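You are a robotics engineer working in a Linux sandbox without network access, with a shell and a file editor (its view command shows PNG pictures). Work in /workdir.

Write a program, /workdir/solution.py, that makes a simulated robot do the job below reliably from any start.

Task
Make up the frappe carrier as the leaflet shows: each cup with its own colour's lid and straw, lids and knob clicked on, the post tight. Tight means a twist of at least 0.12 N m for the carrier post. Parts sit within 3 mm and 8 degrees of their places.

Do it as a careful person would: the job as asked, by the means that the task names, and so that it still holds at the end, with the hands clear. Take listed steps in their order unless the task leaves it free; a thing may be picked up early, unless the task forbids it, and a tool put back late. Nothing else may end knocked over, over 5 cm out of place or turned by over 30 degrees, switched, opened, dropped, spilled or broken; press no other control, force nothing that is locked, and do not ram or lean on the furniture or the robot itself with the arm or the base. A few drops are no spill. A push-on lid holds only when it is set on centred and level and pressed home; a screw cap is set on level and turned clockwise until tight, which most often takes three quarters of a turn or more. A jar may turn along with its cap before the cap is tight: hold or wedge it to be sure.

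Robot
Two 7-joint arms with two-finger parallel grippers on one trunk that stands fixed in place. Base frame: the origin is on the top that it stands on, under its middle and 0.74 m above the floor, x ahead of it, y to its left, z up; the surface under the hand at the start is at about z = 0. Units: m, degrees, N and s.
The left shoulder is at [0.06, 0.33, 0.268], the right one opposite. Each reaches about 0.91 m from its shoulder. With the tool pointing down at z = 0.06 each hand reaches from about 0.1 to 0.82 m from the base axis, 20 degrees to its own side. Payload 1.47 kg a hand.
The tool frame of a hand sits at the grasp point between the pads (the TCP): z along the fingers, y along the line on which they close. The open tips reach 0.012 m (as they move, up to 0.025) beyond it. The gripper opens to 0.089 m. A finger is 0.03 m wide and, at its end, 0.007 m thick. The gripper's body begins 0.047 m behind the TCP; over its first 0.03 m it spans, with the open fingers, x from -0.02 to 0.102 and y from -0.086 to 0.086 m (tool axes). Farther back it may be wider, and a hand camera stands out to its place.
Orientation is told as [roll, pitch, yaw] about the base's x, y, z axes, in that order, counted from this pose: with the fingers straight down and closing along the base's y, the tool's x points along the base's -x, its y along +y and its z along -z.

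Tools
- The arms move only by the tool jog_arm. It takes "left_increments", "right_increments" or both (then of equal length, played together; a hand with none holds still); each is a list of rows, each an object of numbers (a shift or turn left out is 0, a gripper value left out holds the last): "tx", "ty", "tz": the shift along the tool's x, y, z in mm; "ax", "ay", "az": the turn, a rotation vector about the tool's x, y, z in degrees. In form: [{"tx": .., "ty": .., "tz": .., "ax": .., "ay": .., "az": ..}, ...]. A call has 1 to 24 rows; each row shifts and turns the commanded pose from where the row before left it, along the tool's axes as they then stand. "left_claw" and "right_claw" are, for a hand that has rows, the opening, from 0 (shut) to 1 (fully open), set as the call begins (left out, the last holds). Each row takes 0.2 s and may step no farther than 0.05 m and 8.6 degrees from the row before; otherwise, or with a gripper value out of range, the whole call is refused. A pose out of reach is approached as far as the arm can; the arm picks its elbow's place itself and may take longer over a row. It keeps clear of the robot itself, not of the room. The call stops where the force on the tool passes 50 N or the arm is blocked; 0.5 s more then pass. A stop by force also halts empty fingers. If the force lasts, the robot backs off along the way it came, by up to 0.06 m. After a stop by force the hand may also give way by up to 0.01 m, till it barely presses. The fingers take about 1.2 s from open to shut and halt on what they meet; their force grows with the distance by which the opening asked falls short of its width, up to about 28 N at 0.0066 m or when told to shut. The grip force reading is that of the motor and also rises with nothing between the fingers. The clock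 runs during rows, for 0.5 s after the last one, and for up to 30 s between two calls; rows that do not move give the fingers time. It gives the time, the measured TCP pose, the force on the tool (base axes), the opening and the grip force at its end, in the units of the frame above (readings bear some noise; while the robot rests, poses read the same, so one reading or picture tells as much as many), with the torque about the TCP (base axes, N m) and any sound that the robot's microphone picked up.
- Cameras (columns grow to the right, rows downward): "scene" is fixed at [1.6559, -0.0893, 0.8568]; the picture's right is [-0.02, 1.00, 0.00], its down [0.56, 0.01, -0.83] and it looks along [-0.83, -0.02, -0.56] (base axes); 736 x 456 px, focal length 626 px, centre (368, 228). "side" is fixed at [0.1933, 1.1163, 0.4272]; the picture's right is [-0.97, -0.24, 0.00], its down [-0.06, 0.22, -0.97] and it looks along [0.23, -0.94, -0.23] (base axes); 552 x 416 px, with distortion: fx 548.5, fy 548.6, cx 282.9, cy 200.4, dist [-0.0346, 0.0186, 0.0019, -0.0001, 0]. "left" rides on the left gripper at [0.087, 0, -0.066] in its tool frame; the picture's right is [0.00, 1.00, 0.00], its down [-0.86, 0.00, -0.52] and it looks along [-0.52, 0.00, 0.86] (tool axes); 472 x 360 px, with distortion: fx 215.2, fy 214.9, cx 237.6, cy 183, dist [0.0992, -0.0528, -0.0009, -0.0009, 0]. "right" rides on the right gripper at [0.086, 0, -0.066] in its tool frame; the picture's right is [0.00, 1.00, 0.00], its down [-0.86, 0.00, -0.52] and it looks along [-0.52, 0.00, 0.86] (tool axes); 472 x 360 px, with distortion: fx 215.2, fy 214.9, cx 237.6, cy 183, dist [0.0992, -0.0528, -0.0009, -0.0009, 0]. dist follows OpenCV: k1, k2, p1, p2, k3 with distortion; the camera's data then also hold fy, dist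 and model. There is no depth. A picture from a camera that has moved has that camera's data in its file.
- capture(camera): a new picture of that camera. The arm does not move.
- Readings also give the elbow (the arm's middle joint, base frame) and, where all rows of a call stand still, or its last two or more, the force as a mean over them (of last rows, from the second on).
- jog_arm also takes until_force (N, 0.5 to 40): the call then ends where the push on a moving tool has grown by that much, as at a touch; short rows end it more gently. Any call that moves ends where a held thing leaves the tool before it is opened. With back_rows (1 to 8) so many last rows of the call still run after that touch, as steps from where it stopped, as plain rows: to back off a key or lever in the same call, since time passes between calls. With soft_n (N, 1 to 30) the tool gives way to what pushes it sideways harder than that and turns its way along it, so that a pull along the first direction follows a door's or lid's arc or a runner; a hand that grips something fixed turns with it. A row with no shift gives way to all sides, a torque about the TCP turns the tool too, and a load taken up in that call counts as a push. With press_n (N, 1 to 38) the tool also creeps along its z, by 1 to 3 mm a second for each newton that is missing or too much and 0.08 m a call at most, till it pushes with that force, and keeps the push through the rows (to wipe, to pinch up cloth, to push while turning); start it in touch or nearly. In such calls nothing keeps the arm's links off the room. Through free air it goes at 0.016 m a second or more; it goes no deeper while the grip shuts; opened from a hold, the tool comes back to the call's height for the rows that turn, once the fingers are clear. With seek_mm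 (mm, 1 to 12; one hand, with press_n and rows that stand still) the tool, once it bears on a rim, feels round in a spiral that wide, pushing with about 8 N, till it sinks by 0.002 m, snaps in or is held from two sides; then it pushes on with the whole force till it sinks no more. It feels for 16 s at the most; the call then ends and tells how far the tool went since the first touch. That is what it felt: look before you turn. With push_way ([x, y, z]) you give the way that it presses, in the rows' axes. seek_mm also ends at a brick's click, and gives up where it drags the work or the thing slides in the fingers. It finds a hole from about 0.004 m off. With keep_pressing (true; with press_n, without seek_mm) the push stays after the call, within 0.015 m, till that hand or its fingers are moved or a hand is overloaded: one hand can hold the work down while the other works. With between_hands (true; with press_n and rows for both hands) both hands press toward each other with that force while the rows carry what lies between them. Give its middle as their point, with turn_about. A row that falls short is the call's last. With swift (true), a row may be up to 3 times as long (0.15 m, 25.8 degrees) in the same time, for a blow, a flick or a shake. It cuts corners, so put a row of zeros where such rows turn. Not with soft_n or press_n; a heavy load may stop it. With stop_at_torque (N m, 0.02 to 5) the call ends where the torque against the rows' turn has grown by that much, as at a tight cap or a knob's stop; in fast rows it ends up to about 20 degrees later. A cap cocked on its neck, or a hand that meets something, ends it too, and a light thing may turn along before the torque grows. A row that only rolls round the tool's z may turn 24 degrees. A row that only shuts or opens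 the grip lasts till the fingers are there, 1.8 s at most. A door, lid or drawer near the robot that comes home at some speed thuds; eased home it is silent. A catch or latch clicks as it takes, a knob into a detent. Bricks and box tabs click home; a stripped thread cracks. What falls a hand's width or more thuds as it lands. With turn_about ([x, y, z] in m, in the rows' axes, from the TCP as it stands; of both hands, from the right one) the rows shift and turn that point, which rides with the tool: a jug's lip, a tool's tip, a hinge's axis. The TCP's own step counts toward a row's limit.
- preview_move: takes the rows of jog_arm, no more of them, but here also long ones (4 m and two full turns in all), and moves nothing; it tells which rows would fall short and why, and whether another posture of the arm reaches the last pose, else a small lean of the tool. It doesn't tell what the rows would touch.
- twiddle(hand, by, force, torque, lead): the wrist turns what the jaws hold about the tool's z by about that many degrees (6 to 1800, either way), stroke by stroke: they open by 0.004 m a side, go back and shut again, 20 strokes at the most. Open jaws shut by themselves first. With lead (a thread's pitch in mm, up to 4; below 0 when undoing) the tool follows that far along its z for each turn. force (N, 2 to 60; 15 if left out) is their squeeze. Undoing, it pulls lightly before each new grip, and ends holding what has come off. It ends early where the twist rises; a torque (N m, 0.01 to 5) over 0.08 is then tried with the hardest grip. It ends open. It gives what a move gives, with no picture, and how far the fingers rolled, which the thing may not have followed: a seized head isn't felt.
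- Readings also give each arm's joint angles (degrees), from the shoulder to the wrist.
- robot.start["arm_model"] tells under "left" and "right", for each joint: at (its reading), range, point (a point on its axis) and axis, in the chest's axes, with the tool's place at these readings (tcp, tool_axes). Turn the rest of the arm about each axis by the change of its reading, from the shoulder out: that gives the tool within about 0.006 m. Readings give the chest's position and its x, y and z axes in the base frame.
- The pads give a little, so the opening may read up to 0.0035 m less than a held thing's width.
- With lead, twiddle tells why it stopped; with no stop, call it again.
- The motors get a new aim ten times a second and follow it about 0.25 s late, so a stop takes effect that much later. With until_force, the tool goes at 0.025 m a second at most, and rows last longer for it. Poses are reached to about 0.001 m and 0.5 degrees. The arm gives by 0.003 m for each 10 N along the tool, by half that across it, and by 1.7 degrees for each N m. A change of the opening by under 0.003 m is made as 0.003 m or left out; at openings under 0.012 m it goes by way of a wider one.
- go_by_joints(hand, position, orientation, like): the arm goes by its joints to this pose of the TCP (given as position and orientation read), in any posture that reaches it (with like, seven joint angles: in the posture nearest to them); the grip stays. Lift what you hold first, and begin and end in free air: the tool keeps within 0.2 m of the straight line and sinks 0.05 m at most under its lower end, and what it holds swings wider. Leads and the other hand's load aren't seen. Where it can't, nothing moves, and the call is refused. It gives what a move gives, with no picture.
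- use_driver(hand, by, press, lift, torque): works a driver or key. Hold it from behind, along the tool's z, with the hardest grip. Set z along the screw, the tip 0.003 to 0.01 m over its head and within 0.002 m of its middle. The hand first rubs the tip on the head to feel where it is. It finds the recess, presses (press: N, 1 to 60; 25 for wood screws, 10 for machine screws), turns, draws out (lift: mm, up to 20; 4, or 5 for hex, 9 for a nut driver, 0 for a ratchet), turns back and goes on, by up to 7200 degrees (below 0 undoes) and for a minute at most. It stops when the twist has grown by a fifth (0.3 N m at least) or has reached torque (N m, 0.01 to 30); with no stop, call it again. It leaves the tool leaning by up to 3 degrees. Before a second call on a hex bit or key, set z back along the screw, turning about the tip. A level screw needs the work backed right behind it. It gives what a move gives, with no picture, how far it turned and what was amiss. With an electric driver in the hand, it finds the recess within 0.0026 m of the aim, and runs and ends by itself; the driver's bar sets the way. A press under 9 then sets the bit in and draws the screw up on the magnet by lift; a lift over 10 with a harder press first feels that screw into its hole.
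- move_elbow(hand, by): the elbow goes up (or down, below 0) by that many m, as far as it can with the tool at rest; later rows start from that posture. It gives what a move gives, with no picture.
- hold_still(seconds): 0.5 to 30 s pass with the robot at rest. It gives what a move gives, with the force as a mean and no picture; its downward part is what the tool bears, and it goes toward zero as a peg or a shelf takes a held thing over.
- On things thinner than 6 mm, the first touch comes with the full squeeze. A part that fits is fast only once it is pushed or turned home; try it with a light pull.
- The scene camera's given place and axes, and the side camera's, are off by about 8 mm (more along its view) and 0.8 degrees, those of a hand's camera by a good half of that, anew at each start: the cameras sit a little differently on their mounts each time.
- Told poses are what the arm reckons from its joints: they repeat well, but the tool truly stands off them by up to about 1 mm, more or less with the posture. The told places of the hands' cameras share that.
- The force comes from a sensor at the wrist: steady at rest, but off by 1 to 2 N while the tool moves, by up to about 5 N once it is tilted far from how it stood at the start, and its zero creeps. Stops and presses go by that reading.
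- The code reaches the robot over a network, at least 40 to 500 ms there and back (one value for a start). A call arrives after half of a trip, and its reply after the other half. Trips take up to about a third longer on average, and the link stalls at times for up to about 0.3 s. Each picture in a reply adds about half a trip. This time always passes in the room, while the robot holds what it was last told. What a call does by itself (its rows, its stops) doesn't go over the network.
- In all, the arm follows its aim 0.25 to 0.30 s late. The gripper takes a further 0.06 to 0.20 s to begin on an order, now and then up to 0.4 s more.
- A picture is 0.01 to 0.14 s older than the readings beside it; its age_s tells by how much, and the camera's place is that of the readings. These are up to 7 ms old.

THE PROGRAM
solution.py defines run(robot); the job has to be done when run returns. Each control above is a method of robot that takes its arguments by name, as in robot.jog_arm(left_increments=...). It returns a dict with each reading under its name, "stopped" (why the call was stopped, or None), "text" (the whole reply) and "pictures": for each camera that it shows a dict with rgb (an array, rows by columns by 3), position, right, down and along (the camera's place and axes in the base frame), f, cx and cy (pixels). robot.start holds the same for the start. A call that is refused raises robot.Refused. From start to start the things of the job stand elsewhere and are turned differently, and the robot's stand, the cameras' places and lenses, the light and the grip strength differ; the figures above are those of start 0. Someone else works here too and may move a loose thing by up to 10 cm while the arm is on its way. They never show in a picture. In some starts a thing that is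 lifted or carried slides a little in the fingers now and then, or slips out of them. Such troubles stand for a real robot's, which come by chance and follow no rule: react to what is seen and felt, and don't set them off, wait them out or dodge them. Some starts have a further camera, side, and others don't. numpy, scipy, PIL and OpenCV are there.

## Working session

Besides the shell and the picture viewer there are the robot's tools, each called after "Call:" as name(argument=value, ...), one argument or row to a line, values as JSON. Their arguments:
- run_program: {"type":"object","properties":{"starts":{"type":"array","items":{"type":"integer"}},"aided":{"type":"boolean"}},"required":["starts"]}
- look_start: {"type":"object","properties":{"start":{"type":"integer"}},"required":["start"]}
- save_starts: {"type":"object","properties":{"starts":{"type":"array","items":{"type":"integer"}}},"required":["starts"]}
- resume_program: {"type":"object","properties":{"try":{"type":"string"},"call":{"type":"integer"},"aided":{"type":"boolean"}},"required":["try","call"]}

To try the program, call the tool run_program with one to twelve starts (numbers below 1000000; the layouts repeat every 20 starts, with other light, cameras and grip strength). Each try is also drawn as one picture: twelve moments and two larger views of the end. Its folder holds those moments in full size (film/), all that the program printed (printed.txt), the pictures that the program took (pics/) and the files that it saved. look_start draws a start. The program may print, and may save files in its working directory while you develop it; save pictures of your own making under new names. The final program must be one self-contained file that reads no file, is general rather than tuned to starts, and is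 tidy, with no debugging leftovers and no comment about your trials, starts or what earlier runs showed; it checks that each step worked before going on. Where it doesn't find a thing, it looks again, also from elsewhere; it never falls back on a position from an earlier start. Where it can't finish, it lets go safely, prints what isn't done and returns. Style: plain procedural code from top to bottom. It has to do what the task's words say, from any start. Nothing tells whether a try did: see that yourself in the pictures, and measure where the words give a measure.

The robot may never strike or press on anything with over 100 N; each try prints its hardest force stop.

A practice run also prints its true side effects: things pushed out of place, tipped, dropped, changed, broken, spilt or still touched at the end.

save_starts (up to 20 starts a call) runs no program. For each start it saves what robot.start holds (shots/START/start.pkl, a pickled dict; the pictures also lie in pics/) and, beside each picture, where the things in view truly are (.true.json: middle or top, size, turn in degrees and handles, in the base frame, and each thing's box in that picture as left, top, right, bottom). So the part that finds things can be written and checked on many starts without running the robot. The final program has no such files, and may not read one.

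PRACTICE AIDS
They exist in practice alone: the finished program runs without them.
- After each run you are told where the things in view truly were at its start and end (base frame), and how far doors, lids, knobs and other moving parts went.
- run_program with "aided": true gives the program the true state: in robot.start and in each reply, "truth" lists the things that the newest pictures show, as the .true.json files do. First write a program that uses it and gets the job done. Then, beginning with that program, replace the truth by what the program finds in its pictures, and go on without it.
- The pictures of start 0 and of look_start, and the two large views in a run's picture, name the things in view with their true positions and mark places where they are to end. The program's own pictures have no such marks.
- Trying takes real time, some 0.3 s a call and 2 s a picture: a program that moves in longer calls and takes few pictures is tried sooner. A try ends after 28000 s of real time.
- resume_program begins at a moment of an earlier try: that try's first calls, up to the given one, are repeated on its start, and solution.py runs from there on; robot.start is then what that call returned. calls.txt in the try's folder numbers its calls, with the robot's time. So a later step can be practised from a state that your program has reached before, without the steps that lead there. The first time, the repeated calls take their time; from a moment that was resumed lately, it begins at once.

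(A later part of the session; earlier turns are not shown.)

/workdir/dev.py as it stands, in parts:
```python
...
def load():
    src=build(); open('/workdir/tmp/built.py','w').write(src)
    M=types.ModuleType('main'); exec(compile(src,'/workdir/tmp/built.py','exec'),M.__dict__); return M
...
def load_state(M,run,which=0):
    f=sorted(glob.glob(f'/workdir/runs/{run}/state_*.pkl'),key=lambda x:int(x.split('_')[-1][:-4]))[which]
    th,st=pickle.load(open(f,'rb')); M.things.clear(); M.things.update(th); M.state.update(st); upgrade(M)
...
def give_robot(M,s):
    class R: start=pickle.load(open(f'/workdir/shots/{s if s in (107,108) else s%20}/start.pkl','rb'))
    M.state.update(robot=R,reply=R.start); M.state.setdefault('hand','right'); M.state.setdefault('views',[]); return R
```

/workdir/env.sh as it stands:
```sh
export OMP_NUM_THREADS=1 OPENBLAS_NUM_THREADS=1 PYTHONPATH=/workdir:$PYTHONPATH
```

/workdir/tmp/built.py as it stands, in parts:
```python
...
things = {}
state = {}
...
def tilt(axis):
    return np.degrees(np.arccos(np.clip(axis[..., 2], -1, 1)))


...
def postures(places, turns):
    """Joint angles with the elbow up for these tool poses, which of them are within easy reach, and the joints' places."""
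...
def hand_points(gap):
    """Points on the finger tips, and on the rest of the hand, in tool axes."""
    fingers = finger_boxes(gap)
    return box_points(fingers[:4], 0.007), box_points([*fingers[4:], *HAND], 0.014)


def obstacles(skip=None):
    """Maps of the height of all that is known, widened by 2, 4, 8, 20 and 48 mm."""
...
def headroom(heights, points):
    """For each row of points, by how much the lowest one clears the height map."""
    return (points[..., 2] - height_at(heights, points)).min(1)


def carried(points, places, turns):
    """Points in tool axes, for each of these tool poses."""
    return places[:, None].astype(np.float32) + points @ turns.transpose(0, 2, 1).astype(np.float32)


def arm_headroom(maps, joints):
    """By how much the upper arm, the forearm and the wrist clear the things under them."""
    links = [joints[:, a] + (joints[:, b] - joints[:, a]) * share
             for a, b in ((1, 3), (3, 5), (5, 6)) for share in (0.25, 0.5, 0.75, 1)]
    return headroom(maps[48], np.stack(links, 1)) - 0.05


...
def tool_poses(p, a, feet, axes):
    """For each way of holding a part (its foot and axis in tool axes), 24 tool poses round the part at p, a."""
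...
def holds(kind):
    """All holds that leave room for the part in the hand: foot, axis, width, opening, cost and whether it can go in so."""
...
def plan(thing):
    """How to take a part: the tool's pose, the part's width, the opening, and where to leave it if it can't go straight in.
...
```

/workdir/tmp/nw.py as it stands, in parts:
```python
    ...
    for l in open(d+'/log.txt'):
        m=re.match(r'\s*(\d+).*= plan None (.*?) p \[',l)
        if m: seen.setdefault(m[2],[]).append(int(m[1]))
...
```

View /workdir/tmp/o.png

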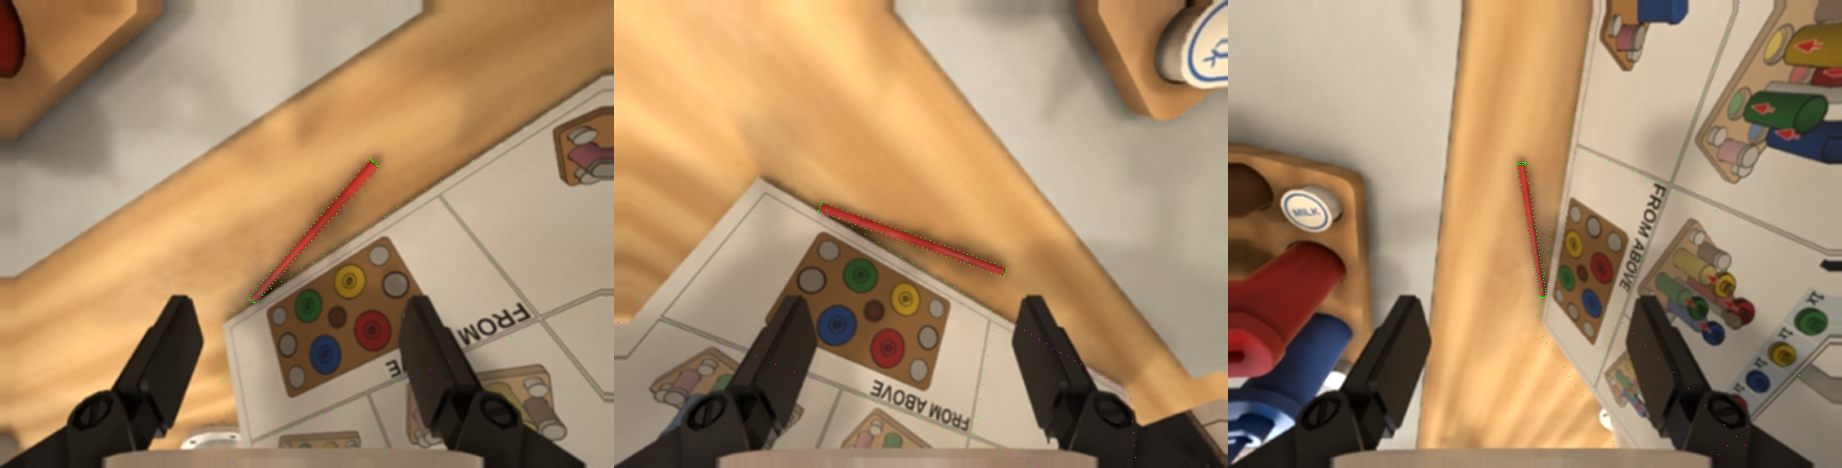

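```bash
cd /workdir; . ./env.sh; cat > tmp/p6.py <<'E'
from dev import *
M=load(); load_state(M,'020_start107',-5); give_robot(M,107); M.state.update(barred=[])
t=M.things['red straw']; t['p'],t['a']=pickle.load(open('tmp/straw107.pkl','rb')); t.update(placed=False); M.state['due']=t
print([(x['name'],x['placed']) for x in M.things.values() if x['kind']=='straw'])
for hand in('right',):
    M.state['hand']=hand; maps=M.obstacles(t)
    feet,axes,w,gaps,own,fit=M.holds('straw'); print(len(feet))
    places,turns=M.tool_poses(t['p'],t['a'],feet,axes)
    ok=np.flatnonzero((turns[:,2,2]<0.04)&(np.abs(turns[:,2,1])<0.75)); c=np.zeros(5,int); rows=[]
    joints,easy,pts=M.postures(places[ok],turns[ok]); room=M.arm_headroom(maps,pts)
    for j,i in enumerate(ok):
        tips,body=M.hand_points(round(float(gaps[i//24]),3))
        ht=M.headroom(maps[2],M.carried(tips,places[i:i+1],turns[i:i+1]))[0]; hb=M.headroom(maps[4],M.carried(body,places[i:i+1],turns[i:i+1]))[0]
        c+=[1,ht>=-0.001,ht>=-0.001 and hb>=0.005,ht>=-0.001 and hb>=0.005 and easy[j],ht>=-0.001 and hb>=0.005 and easy[j] and room[j]>-0.02]
        rows.append((-min(ht+0.001,hb-0.005).round(4),ht.round(4),hb.round(4),round(float(M.tilt(-turns[i][:,2]))),round(turns[i][2,1],2),places[i].round(3).tolist(),own[i//24].round(1),joints[j].round().astype(int).tolist(),easy[j],round(room[j],3)))
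    print(hand,c); [print(*x) for x in sorted(rows)[:25]]
    print(M.plan(t) is not None)
E
python3 tmp/p6.py
```

```text
[('red straw', False), ('yellow straw', False), ('green straw', False), ('blue straw', False)]
1212
right [8862    8    0    0    0]
0.0019 -0.0029 0.0121 15 -0.26 [0.479, -0.363, 0.025] 2.2 [0, 16, 0, 134, -23, 38, -138] True 0.112
0.0019 -0.0029 0.0121 15 0.26 [0.479, -0.363, 0.025] 2.2 [0, 16, 0, 134, -23, 38, 42] True 0.112
0.0021 -0.0031 0.0053 15 -0.26 [0.453, -0.352, 0.025] 2.0 [2, 13, 0, 139, -24, 36, -136] True 0.112
0.0021 -0.0031 0.0053 15 0.26 [0.453, -0.352, 0.025] 2.0 [2, 13, 0, 139, -24, 36, 44] True 0.112
0.0028 -0.0038 0.0131 15 -0.26 [0.479, -0.363, 0.025] 1.2 [0, 16, 0, 134, -23, 38, -138] True 0.112
0.0028 -0.0038 0.0131 15 0.26 [0.479, -0.363, 0.025] 1.2 [0, 16, 0, 134, -23, 38, 42] True 0.112
0.0038 -0.0048 0.0166 24 -0.26 [0.479, -0.362, 0.027] 2.6 [-1, 27, 0, 116, -7, 61, -152] False 0.105
0.0038 -0.0048 0.0166 24 0.26 [0.479, -0.362, 0.027] 2.6 [-1, 27, 0, 116, -7, 61, 28] True 0.105
0.004 -0.005 0.0076 24 -0.26 [0.453, -0.352, 0.027] 2.3 [0, 23, 0, 122, -7, 59, -151] False 0.105
0.004 -0.005 0.0076 24 0.26 [0.453, -0.352, 0.027] 2.3 [0, 23, 0, 122, -7, 59, 29] True 0.105
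0.0047 -0.0057 0.003 33 0.26 [0.482, -0.364, 0.026] 2.6 [-3, 34, 0, 104, -3, 74, 25] True 0.094
0.0047 -0.0057 0.0128 33 -0.26 [0.482, -0.364, 0.026] 2.6 [-3, 34, 0, 104, -3, 74, -155] False 0.094
0.0047 -0.0057 0.0157 24 -0.26 [0.479, -0.362, 0.027] 1.6 [-1, 27, 0, 116, -7, 61, -152] False 0.105
0.0047 -0.0057 0.0157 24 0.26 [0.479, -0.362, 0.027] 1.6 [-1, 27, 0, 116, -7, 61, 28] True 0.105
0.0049 -0.0059 0.0028 33 0.26 [0.456, -0.354, 0.026] 2.3 [-2, 30, 0, 111, -3, 71, 25] True 0.094
0.0049 -0.0059 0.0052 24 -0.26 [0.453, -0.352, 0.027] 1.3 [0, 23, 0, 122, -7, 59, -151] False 0.105
0.0049 -0.0059 0.0052 24 0.26 [0.453, -0.352, 0.027] 1.3 [0, 23, 0, 122, -7, 59, 29] True 0.105
0.0049 -0.0059 0.0104 33 -0.26 [0.456, -0.354, 0.026] 2.3 [-2, 30, 0, 111, -3, 71, -155] False 0.094
0.0053 -0.0063 0.0053 30 -0.5 [0.481, -0.358, 0.023] 2.2 [8, 23, 0, 126, -34, 52, -125] True 0.095
0.0053 -0.0063 0.0053 30 0.5 [0.481, -0.358, 0.023] 2.2 [8, 23, 0, 126, -34, 52, 55] True 0.095
0.0055 -0.0065 0.0021 21 -0.26 [0.473, -0.361, 0.025] 2.2 [-1, 12, 0, 144, -53, 24, -112] True 0.106
0.0055 -0.0065 0.007 21 0.26 [0.473, -0.361, 0.025] 2.2 [-1, 12, 0, 144, -53, 24, 68] True 0.106
0.0055 -0.0065 0.0129 30 -0.5 [0.455, -0.348, 0.023] 2.0 [9, 19, 0, 131, -34, 51, -123] True 0.095
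0.0055 -0.0065 0.0129 30 0.5 [0.455, -0.348, 0.023] 2.0 [9, 19, 0, 131, -34, 51, 57] True 0.095
0.0056 -0.0066 0.003 33 0.26 [0.482, -0.364, 0.026] 1.6 [-3, 34, 0, 104, -3, 74, 25] True 0.094
False
```

```bash
cd /workdir; . ./env.sh; python3 tmp/mast.py 2>&1 | cut -c1-150; grep -l "no way to take" runs/*/log.txt | while read f; do echo $f $(grep -m1 -o "no way to take.*" $f) $(grep "= plan None" $f | tail -1 | sed 's/.*= plan None//' | cut -c1-100); done; for k in straw pot tin cup lid knob post; do echo $k drops $(cat runs/01[2-7]*/log.txt | grep "slipped" | grep -c "$k") failed $(cat runs/01[2-7]*/log.txt | grep FAILED | grep -c $k); done; grep FAILED runs/01[4-7]*/log.txt | cut -c1-100
```

```text
[0.077  0.0308 0.0036] [-0.0467 -0.9989 -0.0056]
right [8862   16    2    0    0]
(0, [0.07, -0.115, 0.025], [87, -23, 0, 176, 0, 23, 180], np.False_, np.float64(0.149))
(0, [0.07, -0.115, 0.025], [87, -23, 0, 176, 0, 23, 180], np.False_, np.float64(0.149))
False
left [8862   16    0    0    0]
False
runs/007_start3/log.txt no way to take the post
runs/010_start16/log.txt no way to take the yellow lid
runs/012_start21/log.txt no way to take the post post p [ 0.9821 -0.2119 0.0037] tilt 21.9 ERR [339.2 -31.5 60.9] true tilt 90
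runs/012_start26/log.txt no way to take the green straw green straw p [0.3384 0.0588 0.0108] tilt 78.0 ERR [ 0.9 -1. -0.6] true tilt 78
runs/012_start27/log.txt no way to take the knob knob p [ 0.3165 -0.1772 0.0329] tilt 179.8 ERR [ 0.5 0.8 -0.6] true tilt 180
runs/012_start33/log.txt no way to take the milk pot 3 green cup p [ 0.5999 -0.2699 0.0324] tilt 89.5 ERR [-0.1 0.4 -0.2] true tilt 89
runs/013_start10/log.txt no way to take the knob knob p [ 0.1843 -0.0021 0.0084] tilt 0.0 ERR [-0.7 0.9 -0.1] true tilt 0 cpu 16.8
runs/013_start11/log.txt no way to take the blue straw blue straw p [ 0.5715 -0.2527 0.0125] tilt 90.3 ERR [-0.8 0.3 0.1] true tilt 90 cpu 2.7
runs/013_start8/log.txt no way to take the red straw red straw p [ 0.2408 -0.2343 0.0032] tilt 90.0 ERR [-0.1 -0.6 -0.8] true tilt 90 cpu 2.8
runs/014_start12/log.txt no way to take the post sugar tin p [ 0.3275 -0.0766 0.0277] tilt 90.4 ERR [-0.9 0.1 0.5] true tilt 90 cpu 2.3
runs/014_start17/log.txt no way to take the milk pot 2 milk pot 2 p [ 0.4909 -0.2123 0.0427] tilt 111.0 ERR [0.6 0.7 0.7] true tilt 110 cpu 64.7
runs/014_start18/log.txt no way to take the milk pot 3 milk pot 3 p [0.2183 0.137 0.0225] tilt 83.7 ERR [ 0. 0.4 -0. ] true tilt 83 cpu 2.1
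runs/014_start19/log.txt no way to take the milk pot 4 green lid p [ 0.5849 -0.2852 0.0299] tilt 179.6 cpu 20.8
runs/014_start28/log.txt no way to take the post yellow cup p [ 0.458 -0.3357 0.0235] tilt 88.2 ERR [-0.3 0.8 0.1] true tilt 88 cpu 2.8
runs/014_start30/log.txt no way to take the milk pot 3 milk pot 3 p [0.131 0.1596 0.0206] tilt 61.4 ERR [ 17.4 121.4 5.3] true tilt 0
runs/014_start31/log.txt no way to take the milk pot 2 milk pot 3 p [ 0.5161 -0.0394 0.022 ] tilt 82.8 ERR [ 0.7 -0.5 -0.2] true tilt 83
runs/015_start43/log.txt no way to take the blue straw blue straw p [0.077 0.0308 0.0036] tilt 90.3 ERR [ 0.5 -0.1 -0.9] true tilt 90
runs/015_start53/log.txt no way to take the yellow lid yellow lid p [ 0.5882 -0.1391 0.0583] tilt 123.6
runs/017_start74/log.txt no way to take the green lid green lid p [ 0.8876 -0.3187 0.0077] tilt 0.0 cpu 3.1
straw drops 24 failed 9
pot drops 58 failed 15
tin drops 20 failed 12
cup drops 46 failed 7
lid drops 53 failed 6
knob drops 10 failed 6
post drops 10 failed 3
runs/014_start12/log.txt: 153  557.7 FAILED post
runs/014_start12/log.txt: 153  557.7 FAILED knob
runs/014_start12/log.txt: 419 1386.2 FAILED milk pot 4
runs/014_start12/log.txt: 510 1746.5 FAILED sugar tin
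runs/014_start12/log.txt: 510 1746.5 FAILED knob
runs/014_start12/log.txt: 730 2407.1 FAILED green cup
runs/014_start14/log.txt: 359 1128.5 FAILED milk pot 2
runs/014_start14/log.txt: 840 2394.8 FAILED red lid
runs/014_start15/log.txt: 367 1112.6 FAILED milk pot 3
runs/014_start15/log.txt: 481 1510.2 FAILED milk pot 4
runs/014_start16/log.txt: 487 1509.9 FAILED sugar tin
runs/014_start17/log.txt: 270  901.0 FAILED milk pot 2
runs/014_start17/log.txt: 426 1431.4 FAILED milk pot 4
runs/014_start17/log.txt: 680 1983.0 FAILED red cup
runs/014_start17/log.txt: 858 2440.0 FAILED blue cup
runs/014_start18/log.txt: 235  729.6 FAILED milk pot 3
runs/014_start18/log.txt: 394 1279.4 FAILED sugar tin
runs/014_start19/log.txt: 235  667.9 FAILED knob
runs/014_start19/log.txt: 489 1321.3 FAILED milk pot 2
runs/014_start19/log.txt: 538 1454.6 FAILED milk pot 4
runs/014_start19/log.txt: 979 2627.7 FAILED green lid
runs/014_start28/log.txt: 116  337.2 FAILED post
runs/014_start28/log.txt: 116  337.2 FAILED knob
runs/014_start28/log.txt: 255  770.8 FAILED milk pot 3
runs/014_start28/log.txt: 418 1236.5 FAILED sugar tin
runs/014_start28/log.txt: 473 1397.3 FAILED coffee tin
runs/014_start28/log.txt: 597 1785.6 FAILED yellow cup
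runs/014_start28/log.txt: 733 2131.1 FAILED yellow lid
runs/014_start29/log.txt: 693 1947.1 FAILED coffee tin
runs/014_start30/log.txt: 344 1098.8 FAILED milk pot 2
runs/014_start30/log.txt: 395 1259.0 FAILED milk pot 3
runs/014_start30/log.txt: 554 1742.9 FAILED sugar tin
runs/014_start30/log.txt: 635 2020.2 FAILED coffee tin
runs/014_start31/log.txt: 319  969.1 FAILED milk pot 2
runs/014_start31/log.txt: 378 1156.4 FAILED milk pot 3
runs/014_start31/log.txt: 633 1931.6 FAILED coffee tin
runs/014_start31/log.txt: 802 2316.3 FAILED red cup
runs/014_start42/log.txt: 197  712.6 FAILED knob
runs/015_start41/log.txt: 323  912.2 FAILED milk pot 3
runs/015_start41/log.txt: 456 1240.6 FAILED sugar tin
runs/015_start43/log.txt: 891 2474.6 FAILED blue straw
runs/015_start44/log.txt: 755 1989.8 FAILED green straw
runs/015_start45/log.txt: 457 1354.9 FAILED coffee tin
runs/015_start46/log.txt: 468 1306.4 FAILED red cup
runs/015_start46/log.txt:1315 3017.4 FAILED yellow straw
runs/015_start47/log.txt: 813 2033.3 FAILED yellow straw
runs/015_start50/log.txt: 630 1747.1 FAILED red lid
runs/015_start50/log.txt: 746 2039.2 FAILED red straw
runs/015_start51/log.txt: 568 1590.4 FAILED yellow lid
runs/015_start51/log.txt: 635 1739.4 FAILED yellow straw
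runs/015_start53/log.txt: 339  952.8 FAILED sugar tin
runs/015_start53/log.txt: 623 1784.0 FAILED yellow lid
runs/015_start53/log.txt: 786 2242.2 FAILED yellow straw
runs/015_start55/log.txt: 555 1489.6 FAILED red cup
```

```bash
cd /workdir; ls; wc -l src/*.py
```

```text
K
L
__pycache__
base0.py
dev.py
ed.py
env.sh
fake.py
geo.py
geo2.py
mk.py
pics
runs
shots
solution.py
src
start0
t1.py
tmp
tools.py
wrap.py
  284 src/a_kit.py
  351 src/b_see.py
  363 src/c_arm.py
  350 src/d_look.py
  553 src/e_job.py
 1901 total
```

```bash
cd /workdir; cat src/a_kit.py
```

```text
"""Makes up the frappe carrier: post, knob, milk pots, tins, cups, lids and straws, in the leaflet's order.

Every part is a known solid of revolution. It is found by matching its outline and colour in the
hand camera's pictures, and it is looked at again before it is gripped, before it is put in, and after.
Lengths are in metres and in the base frame unless a comment says otherwise.
"""
import functools
import itertools

import cv2
import numpy as np
from scipy.spatial.transform import Rotation

UP = np.array([0.0, 0.0, 1.0])
COLOURS = ('red', 'yellow', 'green', 'blue')

# Ranges of hue, saturation and brightness; the mat counts as neutral and of brightness 1.
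PAINTS = {
    'red': ((-6, 10), (0.4, 1.1), (0.15, 4)),
    'yellow': ((43, 58), (0.5, 1.1), (0.15, 4)),
    'green': ((85, 150), (0.2, 1.1), (0.15, 4)),
    'blue': ((205, 245), (0.22, 1.1), (0.15, 4)),
    'pink': ((-36, -6), (0.2, 0.42), (0.55, 1.75)),
    'brown': ((11, 25), (0.17, 0.6), (0.2, 0.9)),
    'wood': ((27, 37), (0.28, 0.58), (0.6, 2)),
    'white': ((-90, 330), (-1, 0.18), (1.1, 4)),
    'ink': ((-90, 330), (0.28, 1.1), (0.1, 4)),
    'dark': ((-90, 330), (-1, 1.1), (-1, 0.35)),
    'grey': ((-90, 330), (-1, 0.28), (0.5, 4)),
}

# The parts in the leaflet's order, with the corners of each one's profile: radius, height, how plain that ring is
# when it is no silhouette, and the paint of the face that begins there ('own' is the part's colour).
PROFILES = {
    'post': [(0, 0, 0, 'own'), (0.01, 0, 0.5, 'own'), (0.01, 0.15, 1, 'grey'), (0.004, 0.15, 0.3, None),
             (0.004, 0.162, 0.3, None), (0, 0.162, 0, None)],
    'knob': [(0, 0, 0, 'dark'), (0.004, 0, 4, 'own'), (0.0105, 0, 0.5, 'own'), (0.0105, 0.014, 0, None), (0.018, 0.018, 0.2, 'own'),
             (0.018, 0.028, 0.2, None), (0.013, 0.033, 0.5, 'own'), (0, 0.033, 0, None)],
    'pot': [(0, 0, 0, 'own'), (0.014, 0, 0.5, 'own'), (0.0163, 0.027, 0, None), (0.0173, 0.028, 1, None),
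            (0.0151, 0.028, 0.5, 'white'), (0, 0.028, 0, None)],
    'tin': [(0, 0, 0, 'own'), (0.0185, 0, 0.5, 'own'), (0.0185, 0.057, 0, None), (0.0194, 0.057, 1, 'steel'),
            (0.019, 0.068, 0.7, 'steel'), (0, 0.068, 0, None)],
    'cup': [(0, 0, 0, 'own'), (0.023, 0, 0.5, 'own'), (0.0273, 0.1, 0, None), (0.0253, 0.1, 1, 'own'),
            (0, 0.1, 0, None)],
    'lid': [(0, 0, 0, 'own'), (0.03, 0, 0.3, None), (0.03, 0.009, 0.3, 'own'), (0.0125, 0.009, 0.3, 'own'),
            (0.0125, 0.023, 0.4, None), (0.0064, 0.023, 1, None), (0, 0.023, 0, None)],
    'straw': [(0, 0, 0, None), (0.0036, 0, 0.5, 'own'), (0.0036, 0.15, 0.3, None), (0.0028, 0.15, 0.6, None),
              (0, 0.15, 0, None)],
}
PROFILES['post top'] = [(0, 0.146, 0, None), (0.01, 0.146, 0, None), *PROFILES['post'][2:]]
SHAPES = {kind: np.array([row[:2] for row in rows], float) for kind, rows in PROFILES.items()}

# The carrier's own x points to its blue and green end, its y to the red and blue side.
CUP_WELLS = {'red': (-0.046, 0.044), 'yellow': (-0.046, -0.044), 'green': (0.046, -0.044), 'blue': (0.046, 0.044)}
TIN_WELLS = {'brown': (-0.112, 0.0), 'pink': (0.112, 0.0)}
POT_WELLS = [(-0.112, -0.056), (-0.112, 0.056), (0.112, -0.056), (0.112, 0.056)]
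WELLS = [(xy, radius) for group, radius in ((CUP_WELLS.values(), 0.0253), (TIN_WELLS.values(), 0.02), (POT_WELLS, 0.0157))
         for xy in group]
WELL_FLOOR = 0.016
FLOOR = 0.002  # Thickness of the floor of a cup, and of the rack.
LID_OVERLAP = 0.0065
# Half length, half width and the height of the top of the flat things.
SLABS = {'mat': (0.44, 0.16, 0.008), 'carrier': (0.14, 0.0825, 0.0275), 'rack': (0.073, 0.012, 0.04)}
# The leaflet: half width, length up its slope, the slope's angle and the height of its foot.
LEAFLET = (0.21, 0.297, np.radians(60), 0.01)

# Where a part may be gripped: the height on its axis, its width there, and how deep that point lies between the pads.
# The first two grips serve to put it in its place, the others only to turn it over or to get it out of a tight spot.
GRIPS = {
    'post': [(0.128, 0.02, 0.016), (0.128, 0.02, 0.007), (0.08, 0.02, 0.007), (0.03, 0.02, 0.007)],
    'knob': [(0.023, 0.036, 0.010), (0.023, 0.036, 0.006), (0.005, 0.021, 0.005)],
    'pot': [(0.0265, 0.035, 0.009), (0.0265, 0.035, 0.006), (0.005, 0.03, 0.006), (0.019, 0.035, 0.004)],
    'tin': [(0.061, 0.039, 0.014), (0.061, 0.039, 0.008), (0.032, 0.037, 0.008), (0.008, 0.037, 0.008)],
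    'cup': [(0.092, 0.055, 0.012), (0.078, 0.054, 0.012), (0.05, 0.052, 0.01), (0.01, 0.048, 0.01)],
    'lid': [(0.018, 0.025, 0.007), (0.019, 0.025, 0.005), (0.0045, 0.06, 0.003)],
    'straw': [(0.138, 0.008, 0.008), (0.138, 0.008, 0.003), *[(height, 0.008, 0.003) for height in (0.11, 0.075, 0.04, 0.012)]],
}
# How far the tool may lean from a part's axis while it puts the part in its place (degrees).
LEANS = {'post': 62, 'knob': 12, 'pot': 47, 'tin': 47, 'cup': 47, 'lid': 12, 'straw': 92}
# How a part may be left on the way, the most useful first: its tilt as it touches down, and once it has settled.
RELEASES = {
    'post': [(0, 0), (90, 90)],
    'knob': [(0, 0), (68, 68), (90, 68), (180, 180)],
    'pot': [(0, 0), (83, 83), (22, 0), (105, 83), (180, 180)],
    'tin': [(0, 0), (89, 89), (180, 180)],
    'cup': [(0, 0), (87.5, 87.5), (180, 180)],
    'lid': [(0, 0), (40, 0), (80, 0), (92, 0), (180, 180)],
    'straw': [(90, 90)],
}
FASTENED = ('post', 'knob', 'lid')
# How far off a part may be and still go into its seat, and how wide the chamfer round the seat is.
SEATS = {'post': (0.001, 0.001), 'knob': (0.0005, 0.002), 'pot': (0.0013, 0.002), 'tin': (0.0013, 0.002),
         'cup': (0.0018, 0.002), 'lid': (0.0013, 0), 'straw': (0.0019, 0)}
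# The least score of a part in its place that leaves no doubt.
PLAIN = {'post': 0.55, 'knob': 0.55, 'pot': 0.7, 'tin': 0.55, 'cup': 0.65, 'lid': 0.55, 'straw': 0.4}
# The hand behind the fingers, as boxes in tool axes: palm, body, plug, camera, its stalk, wrist.
HAND = [[(-0.02, -0.052, -0.077), (0.02, 0.052, -0.047)], [(-0.0375, -0.052, -0.15), (0.0375, 0.052, -0.077)],
        [(-0.057, -0.035, -0.118), (-0.0375, 0.035, -0.076)], [(0.07, -0.024, -0.1), (0.113, 0.024, -0.053)],
        [(0.0375, -0.015, -0.155), (0.09, 0.015, -0.085)], [(-0.042, -0.042, -0.22), (0.042, 0.042, -0.15)]]
# The robot's own mast, its foot and its padding: x, y, radius, top.
STAND = [(0.0, 0.0, 0.025, 0.9), (0.0, 0.0, 0.06, 0.1), (-0.055, 0.13, 0.075, 0.04), (-0.07, 0.12, 0.06, 0.075)]
MAKESHIFT = 6  # Holds that cost this much or more are makeshift ones.
TRIES = 4  # How often the work on one part is begun anew.
FULL_GAP = 0.089
OTHER = {'left': 'right', 'right': 'left'}
TROUBLES = (RuntimeError, ValueError)

# What is known so far. A thing is a dict: p is the middle of its foot and a its axis
# (for a flat thing, its own x); p is None while it is not known where it is.
things = {}
state = {}
random = np.random.default_rng(0)


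# ---------------------------------------------------------------- geometry

def unit(v):
    return v / np.maximum(np.linalg.norm(v, axis=-1, keepdims=True), 1e-9)


def turned(vector):
    """The rotation matrices of rotation vectors."""
    vector = np.asarray(vector, float)
    return Rotation.from_rotvec(vector.reshape(-1, 3)).as_matrix().reshape(vector.shape[:-1] + (3, 3))


def level(angle):
    """Level unit vectors with these headings."""
    angle = np.asarray(angle, float)
    return np.stack([np.cos(angle), np.sin(angle), 0 * angle], -1)


def frame(flat):
    return np.stack([flat['a'], np.cross(UP, flat['a']), UP], 1)


def on_carrier(x, y, z):
    return things['carrier']['p'] + frame(things['carrier']) @ [x, y, z]


def size(thing):
    """Greatest radius and height of a part."""
    return SHAPES[thing['kind']].max(0)


def middle(thing):
    return thing['p'] + thing['a'] * size(thing)[1] / 2


def tilt(axis):
    return np.degrees(np.arccos(np.clip(axis[..., 2], -1, 1)))


def parts():
    """The parts whose place is known."""
    return [t for t in things.values() if t['kind'] in SHAPES and t['p'] is not None]


def is_fast(thing):
    """Whether a part is in its place and fastened, or has its lid on."""
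    return thing['placed'] and (thing['kind'] in FASTENED or thing['kind'] == 'cup' and things[thing['colour'] + ' lid']['placed'])


def inside(name, xy):
    """How far points lie inside the outline of a flat thing."""
    slab = things[name]
    local = np.abs((xy[..., :2] - slab['p'][:2]) @ frame(slab)[:2, :2])
    return np.minimum(SLABS[name][0] - local[..., 0], SLABS[name][1] - local[..., 1])


def front_strip():
    """The strip of bare table along the mat's far side, as short pieces."""
    mat = things['mat']
    away = np.sign(mat['p'] @ frame(mat)[:, 1])
    piece = np.array(list(itertools.product((0, 0.1), away * (SLABS['mat'][1] + np.array([0, 0.028])), (0.004, -0.025))))
    return [mat['p'] + (piece + [x, 0, 0]) @ frame(mat).T for x in np.arange(-0.6, 0.55, 0.1)]


def rings(shape, axis, count=12):
    """Points round the corners of a profile, from the part's foot; each ring begins at its lowest point."""
    low = unit(np.cross(axis, np.cross(axis, UP + [1e-6, 0, 0])))
    angle = np.arange(count)[:, None] * 2 * np.pi / count
    spokes = np.cos(angle) * low[..., None, :] + np.sin(angle) * np.cross(axis, low)[..., None, :]
    return shape[:, 0, None, None] * spokes[..., None, :, :] + shape[:, 1, None, None] * axis[..., None, None, :]


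@functools.lru_cache(None)
def piece_rims(kind, step):
    """Radius and height of both rims of each of the short pieces that make up a part."""
    shape, rims = SHAPES[kind][1:-1], []
    for low, high in zip(shape, shape[1:]):
        cuts = np.linspace(low, high, int(np.ceil((high[1] - low[1]) / step)) + 1)
        rims += [rim for pair in zip(cuts, cuts[1:]) for rim in pair]
    return np.array(rims)


def slices(thing):
    """A part as a stack of short pieces, each given by 24 points on its two rims."""
    return thing['p'] + rings(piece_rims(thing['kind'], 0.02), thing['a']).reshape(-1, 24, 3)


def slab_corners(name):
    signs = np.array([[1, 1, 1], [1, -1, 1], [-1, -1, 1], [-1, 1, 1]])
    return things[name]['p'] + (signs * SLABS[name]) @ frame(things[name]).T


def on_leaflet(across, up):
    """Points of the leaflet's face in its own frame."""
    across, up = np.broadcast_arrays(across, up)
    return np.stack([across, up * np.cos(LEAFLET[2]), LEAFLET[3] + up * np.sin(LEAFLET[2])], -1)


def finger_reach(gap):
    """How far the finger tips reach beyond the TCP at this opening."""
    return np.sqrt(0.055 ** 2 - (gap / 2 - 0.009) ** 2) - 0.03


def finger_boxes(gap):
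    """Both fingers as boxes in tool axes: tips, middles, knuckles."""
    end, y = finger_reach(gap), gap / 2
    boxes = [[(-0.015, y, end - 0.018), (0.015, y + 0.008, end)],
             [(-0.015, y, end - 0.042), (0.015, y + 0.017, end - 0.018)],
             [(-0.015, y, -0.077), (0.015, y + 0.042, end - 0.042)]]
    return np.array([np.array(box) * [1, side, 1] for box in boxes for side in (1, -1)])


def fill(image, pixels, value):
    hull = cv2.convexHull(np.clip(np.round(pixels), -8000, 8000).astype(np.int32))
    cv2.fillConvexPoly(image, hull, float(value))


def cells(points):
    """Where points lie on a height map, whose cells are 2 mm wide."""
    return (points[..., :2] + np.float32([0.3, 1.0])) / np.float32(0.002)


def height_at(heights, points):
    """What a height map holds under rows of points."""
    return cv2.remap(heights, np.ascontiguousarray(cells(points), np.float32), None, cv2.INTER_NEAREST)


def disc(x, y, radius, height):
    return [x, y, height] + radius * level(np.arange(16) * np.pi / 8)


def height_map(skip, columns=(), leaflet_margin=0.0):
    """The height of all known things but one, and of some columns (x, y, radius, top)."""
    base = [slab_corners(name) for name in ('mat', 'carrier') if things[name]['p'] is not None]
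    base += [disc(*on_carrier(*well, 0)[:2], radius, WELL_FLOOR) for well, radius in WELLS if things['carrier']['p'] is not None]
    pieces = [piece for other in parts() if other is not skip and not other['held'] for piece in slices(other)]
    pieces += [disc(*column) for column in columns] + ([slab_corners('rack')] if things['rack']['p'] is not None else [])
    leaflet = things['leaflet']
    for up in np.linspace(0, LEAFLET[1], 40) if leaflet['p'] is not None else []:
        strip = on_leaflet(np.array([-1, 1, 1, -1]) * LEAFLET[0], [up, up, LEAFLET[1] + 0.01, LEAFLET[1] + 0.01])
        strip[:, 2] = strip[0, 2] + leaflet_margin
        pieces.append(leaflet['p'] + strip @ frame(leaflet).T)
    layers = np.zeros((2, 900, 750), np.float32)
    for layer, group in zip(layers, (base, sorted(pieces, key=lambda piece: piece[:, 2].max()))):
        for piece in group:
            fill(layer, cells(piece), piece[:, 2].max())
    return layers.max(0)


def relief(thing, slim=1):
    """The height of what a thing could rest on, drawn slimmer by so many cells so that it may also lean against it."""
    return cv2.erode(height_map(thing, leaflet_margin=-0.008), np.ones((2 * slim + 1,) * 2, np.uint8))


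def rest(thing, xy, axes, floor):
    """The foot points of a thing that rests on a height map with these axes and its middle over these points."""
    if thing['kind'] not in SHAPES:
        return np.column_stack([xy, np.zeros(len(xy))])
    foot = xy - axes[:, :2] * size(thing)[1] / 2
    rims = rings(np.unique(piece_rims(thing['kind'], 0.011), axis=0), axes, 4).reshape(len(xy), -1, 3)
    height = (height_at(floor, foot[:, None] + rims[..., :2]) - rims[..., 2]).max(1)
    racked = (thing['kind'] == 'straw') & (axes[:, 2] > 0.98)
    return np.column_stack([foot, np.where(racked, SLABS['mat'][2] + FLOOR, height)])


def would_tip(thing, xy, axes, floor):
    """In which of these resting poses a part would sink by leaning more or less."""
    half, steeper = size(thing)[1] / 2, unit(np.cross(axes, np.cross(UP, axes)))
    now, *others = [rest(thing, xy, a, floor)[:, 2] + half * a[:, 2] for a in (unit(axes + k * steeper) for k in (0, 0.2, -0.2))]
    return (np.minimum(*others) < now - 0.012 * np.hypot(size(thing)[0], half)) & (tilt(axes) > 10)
```

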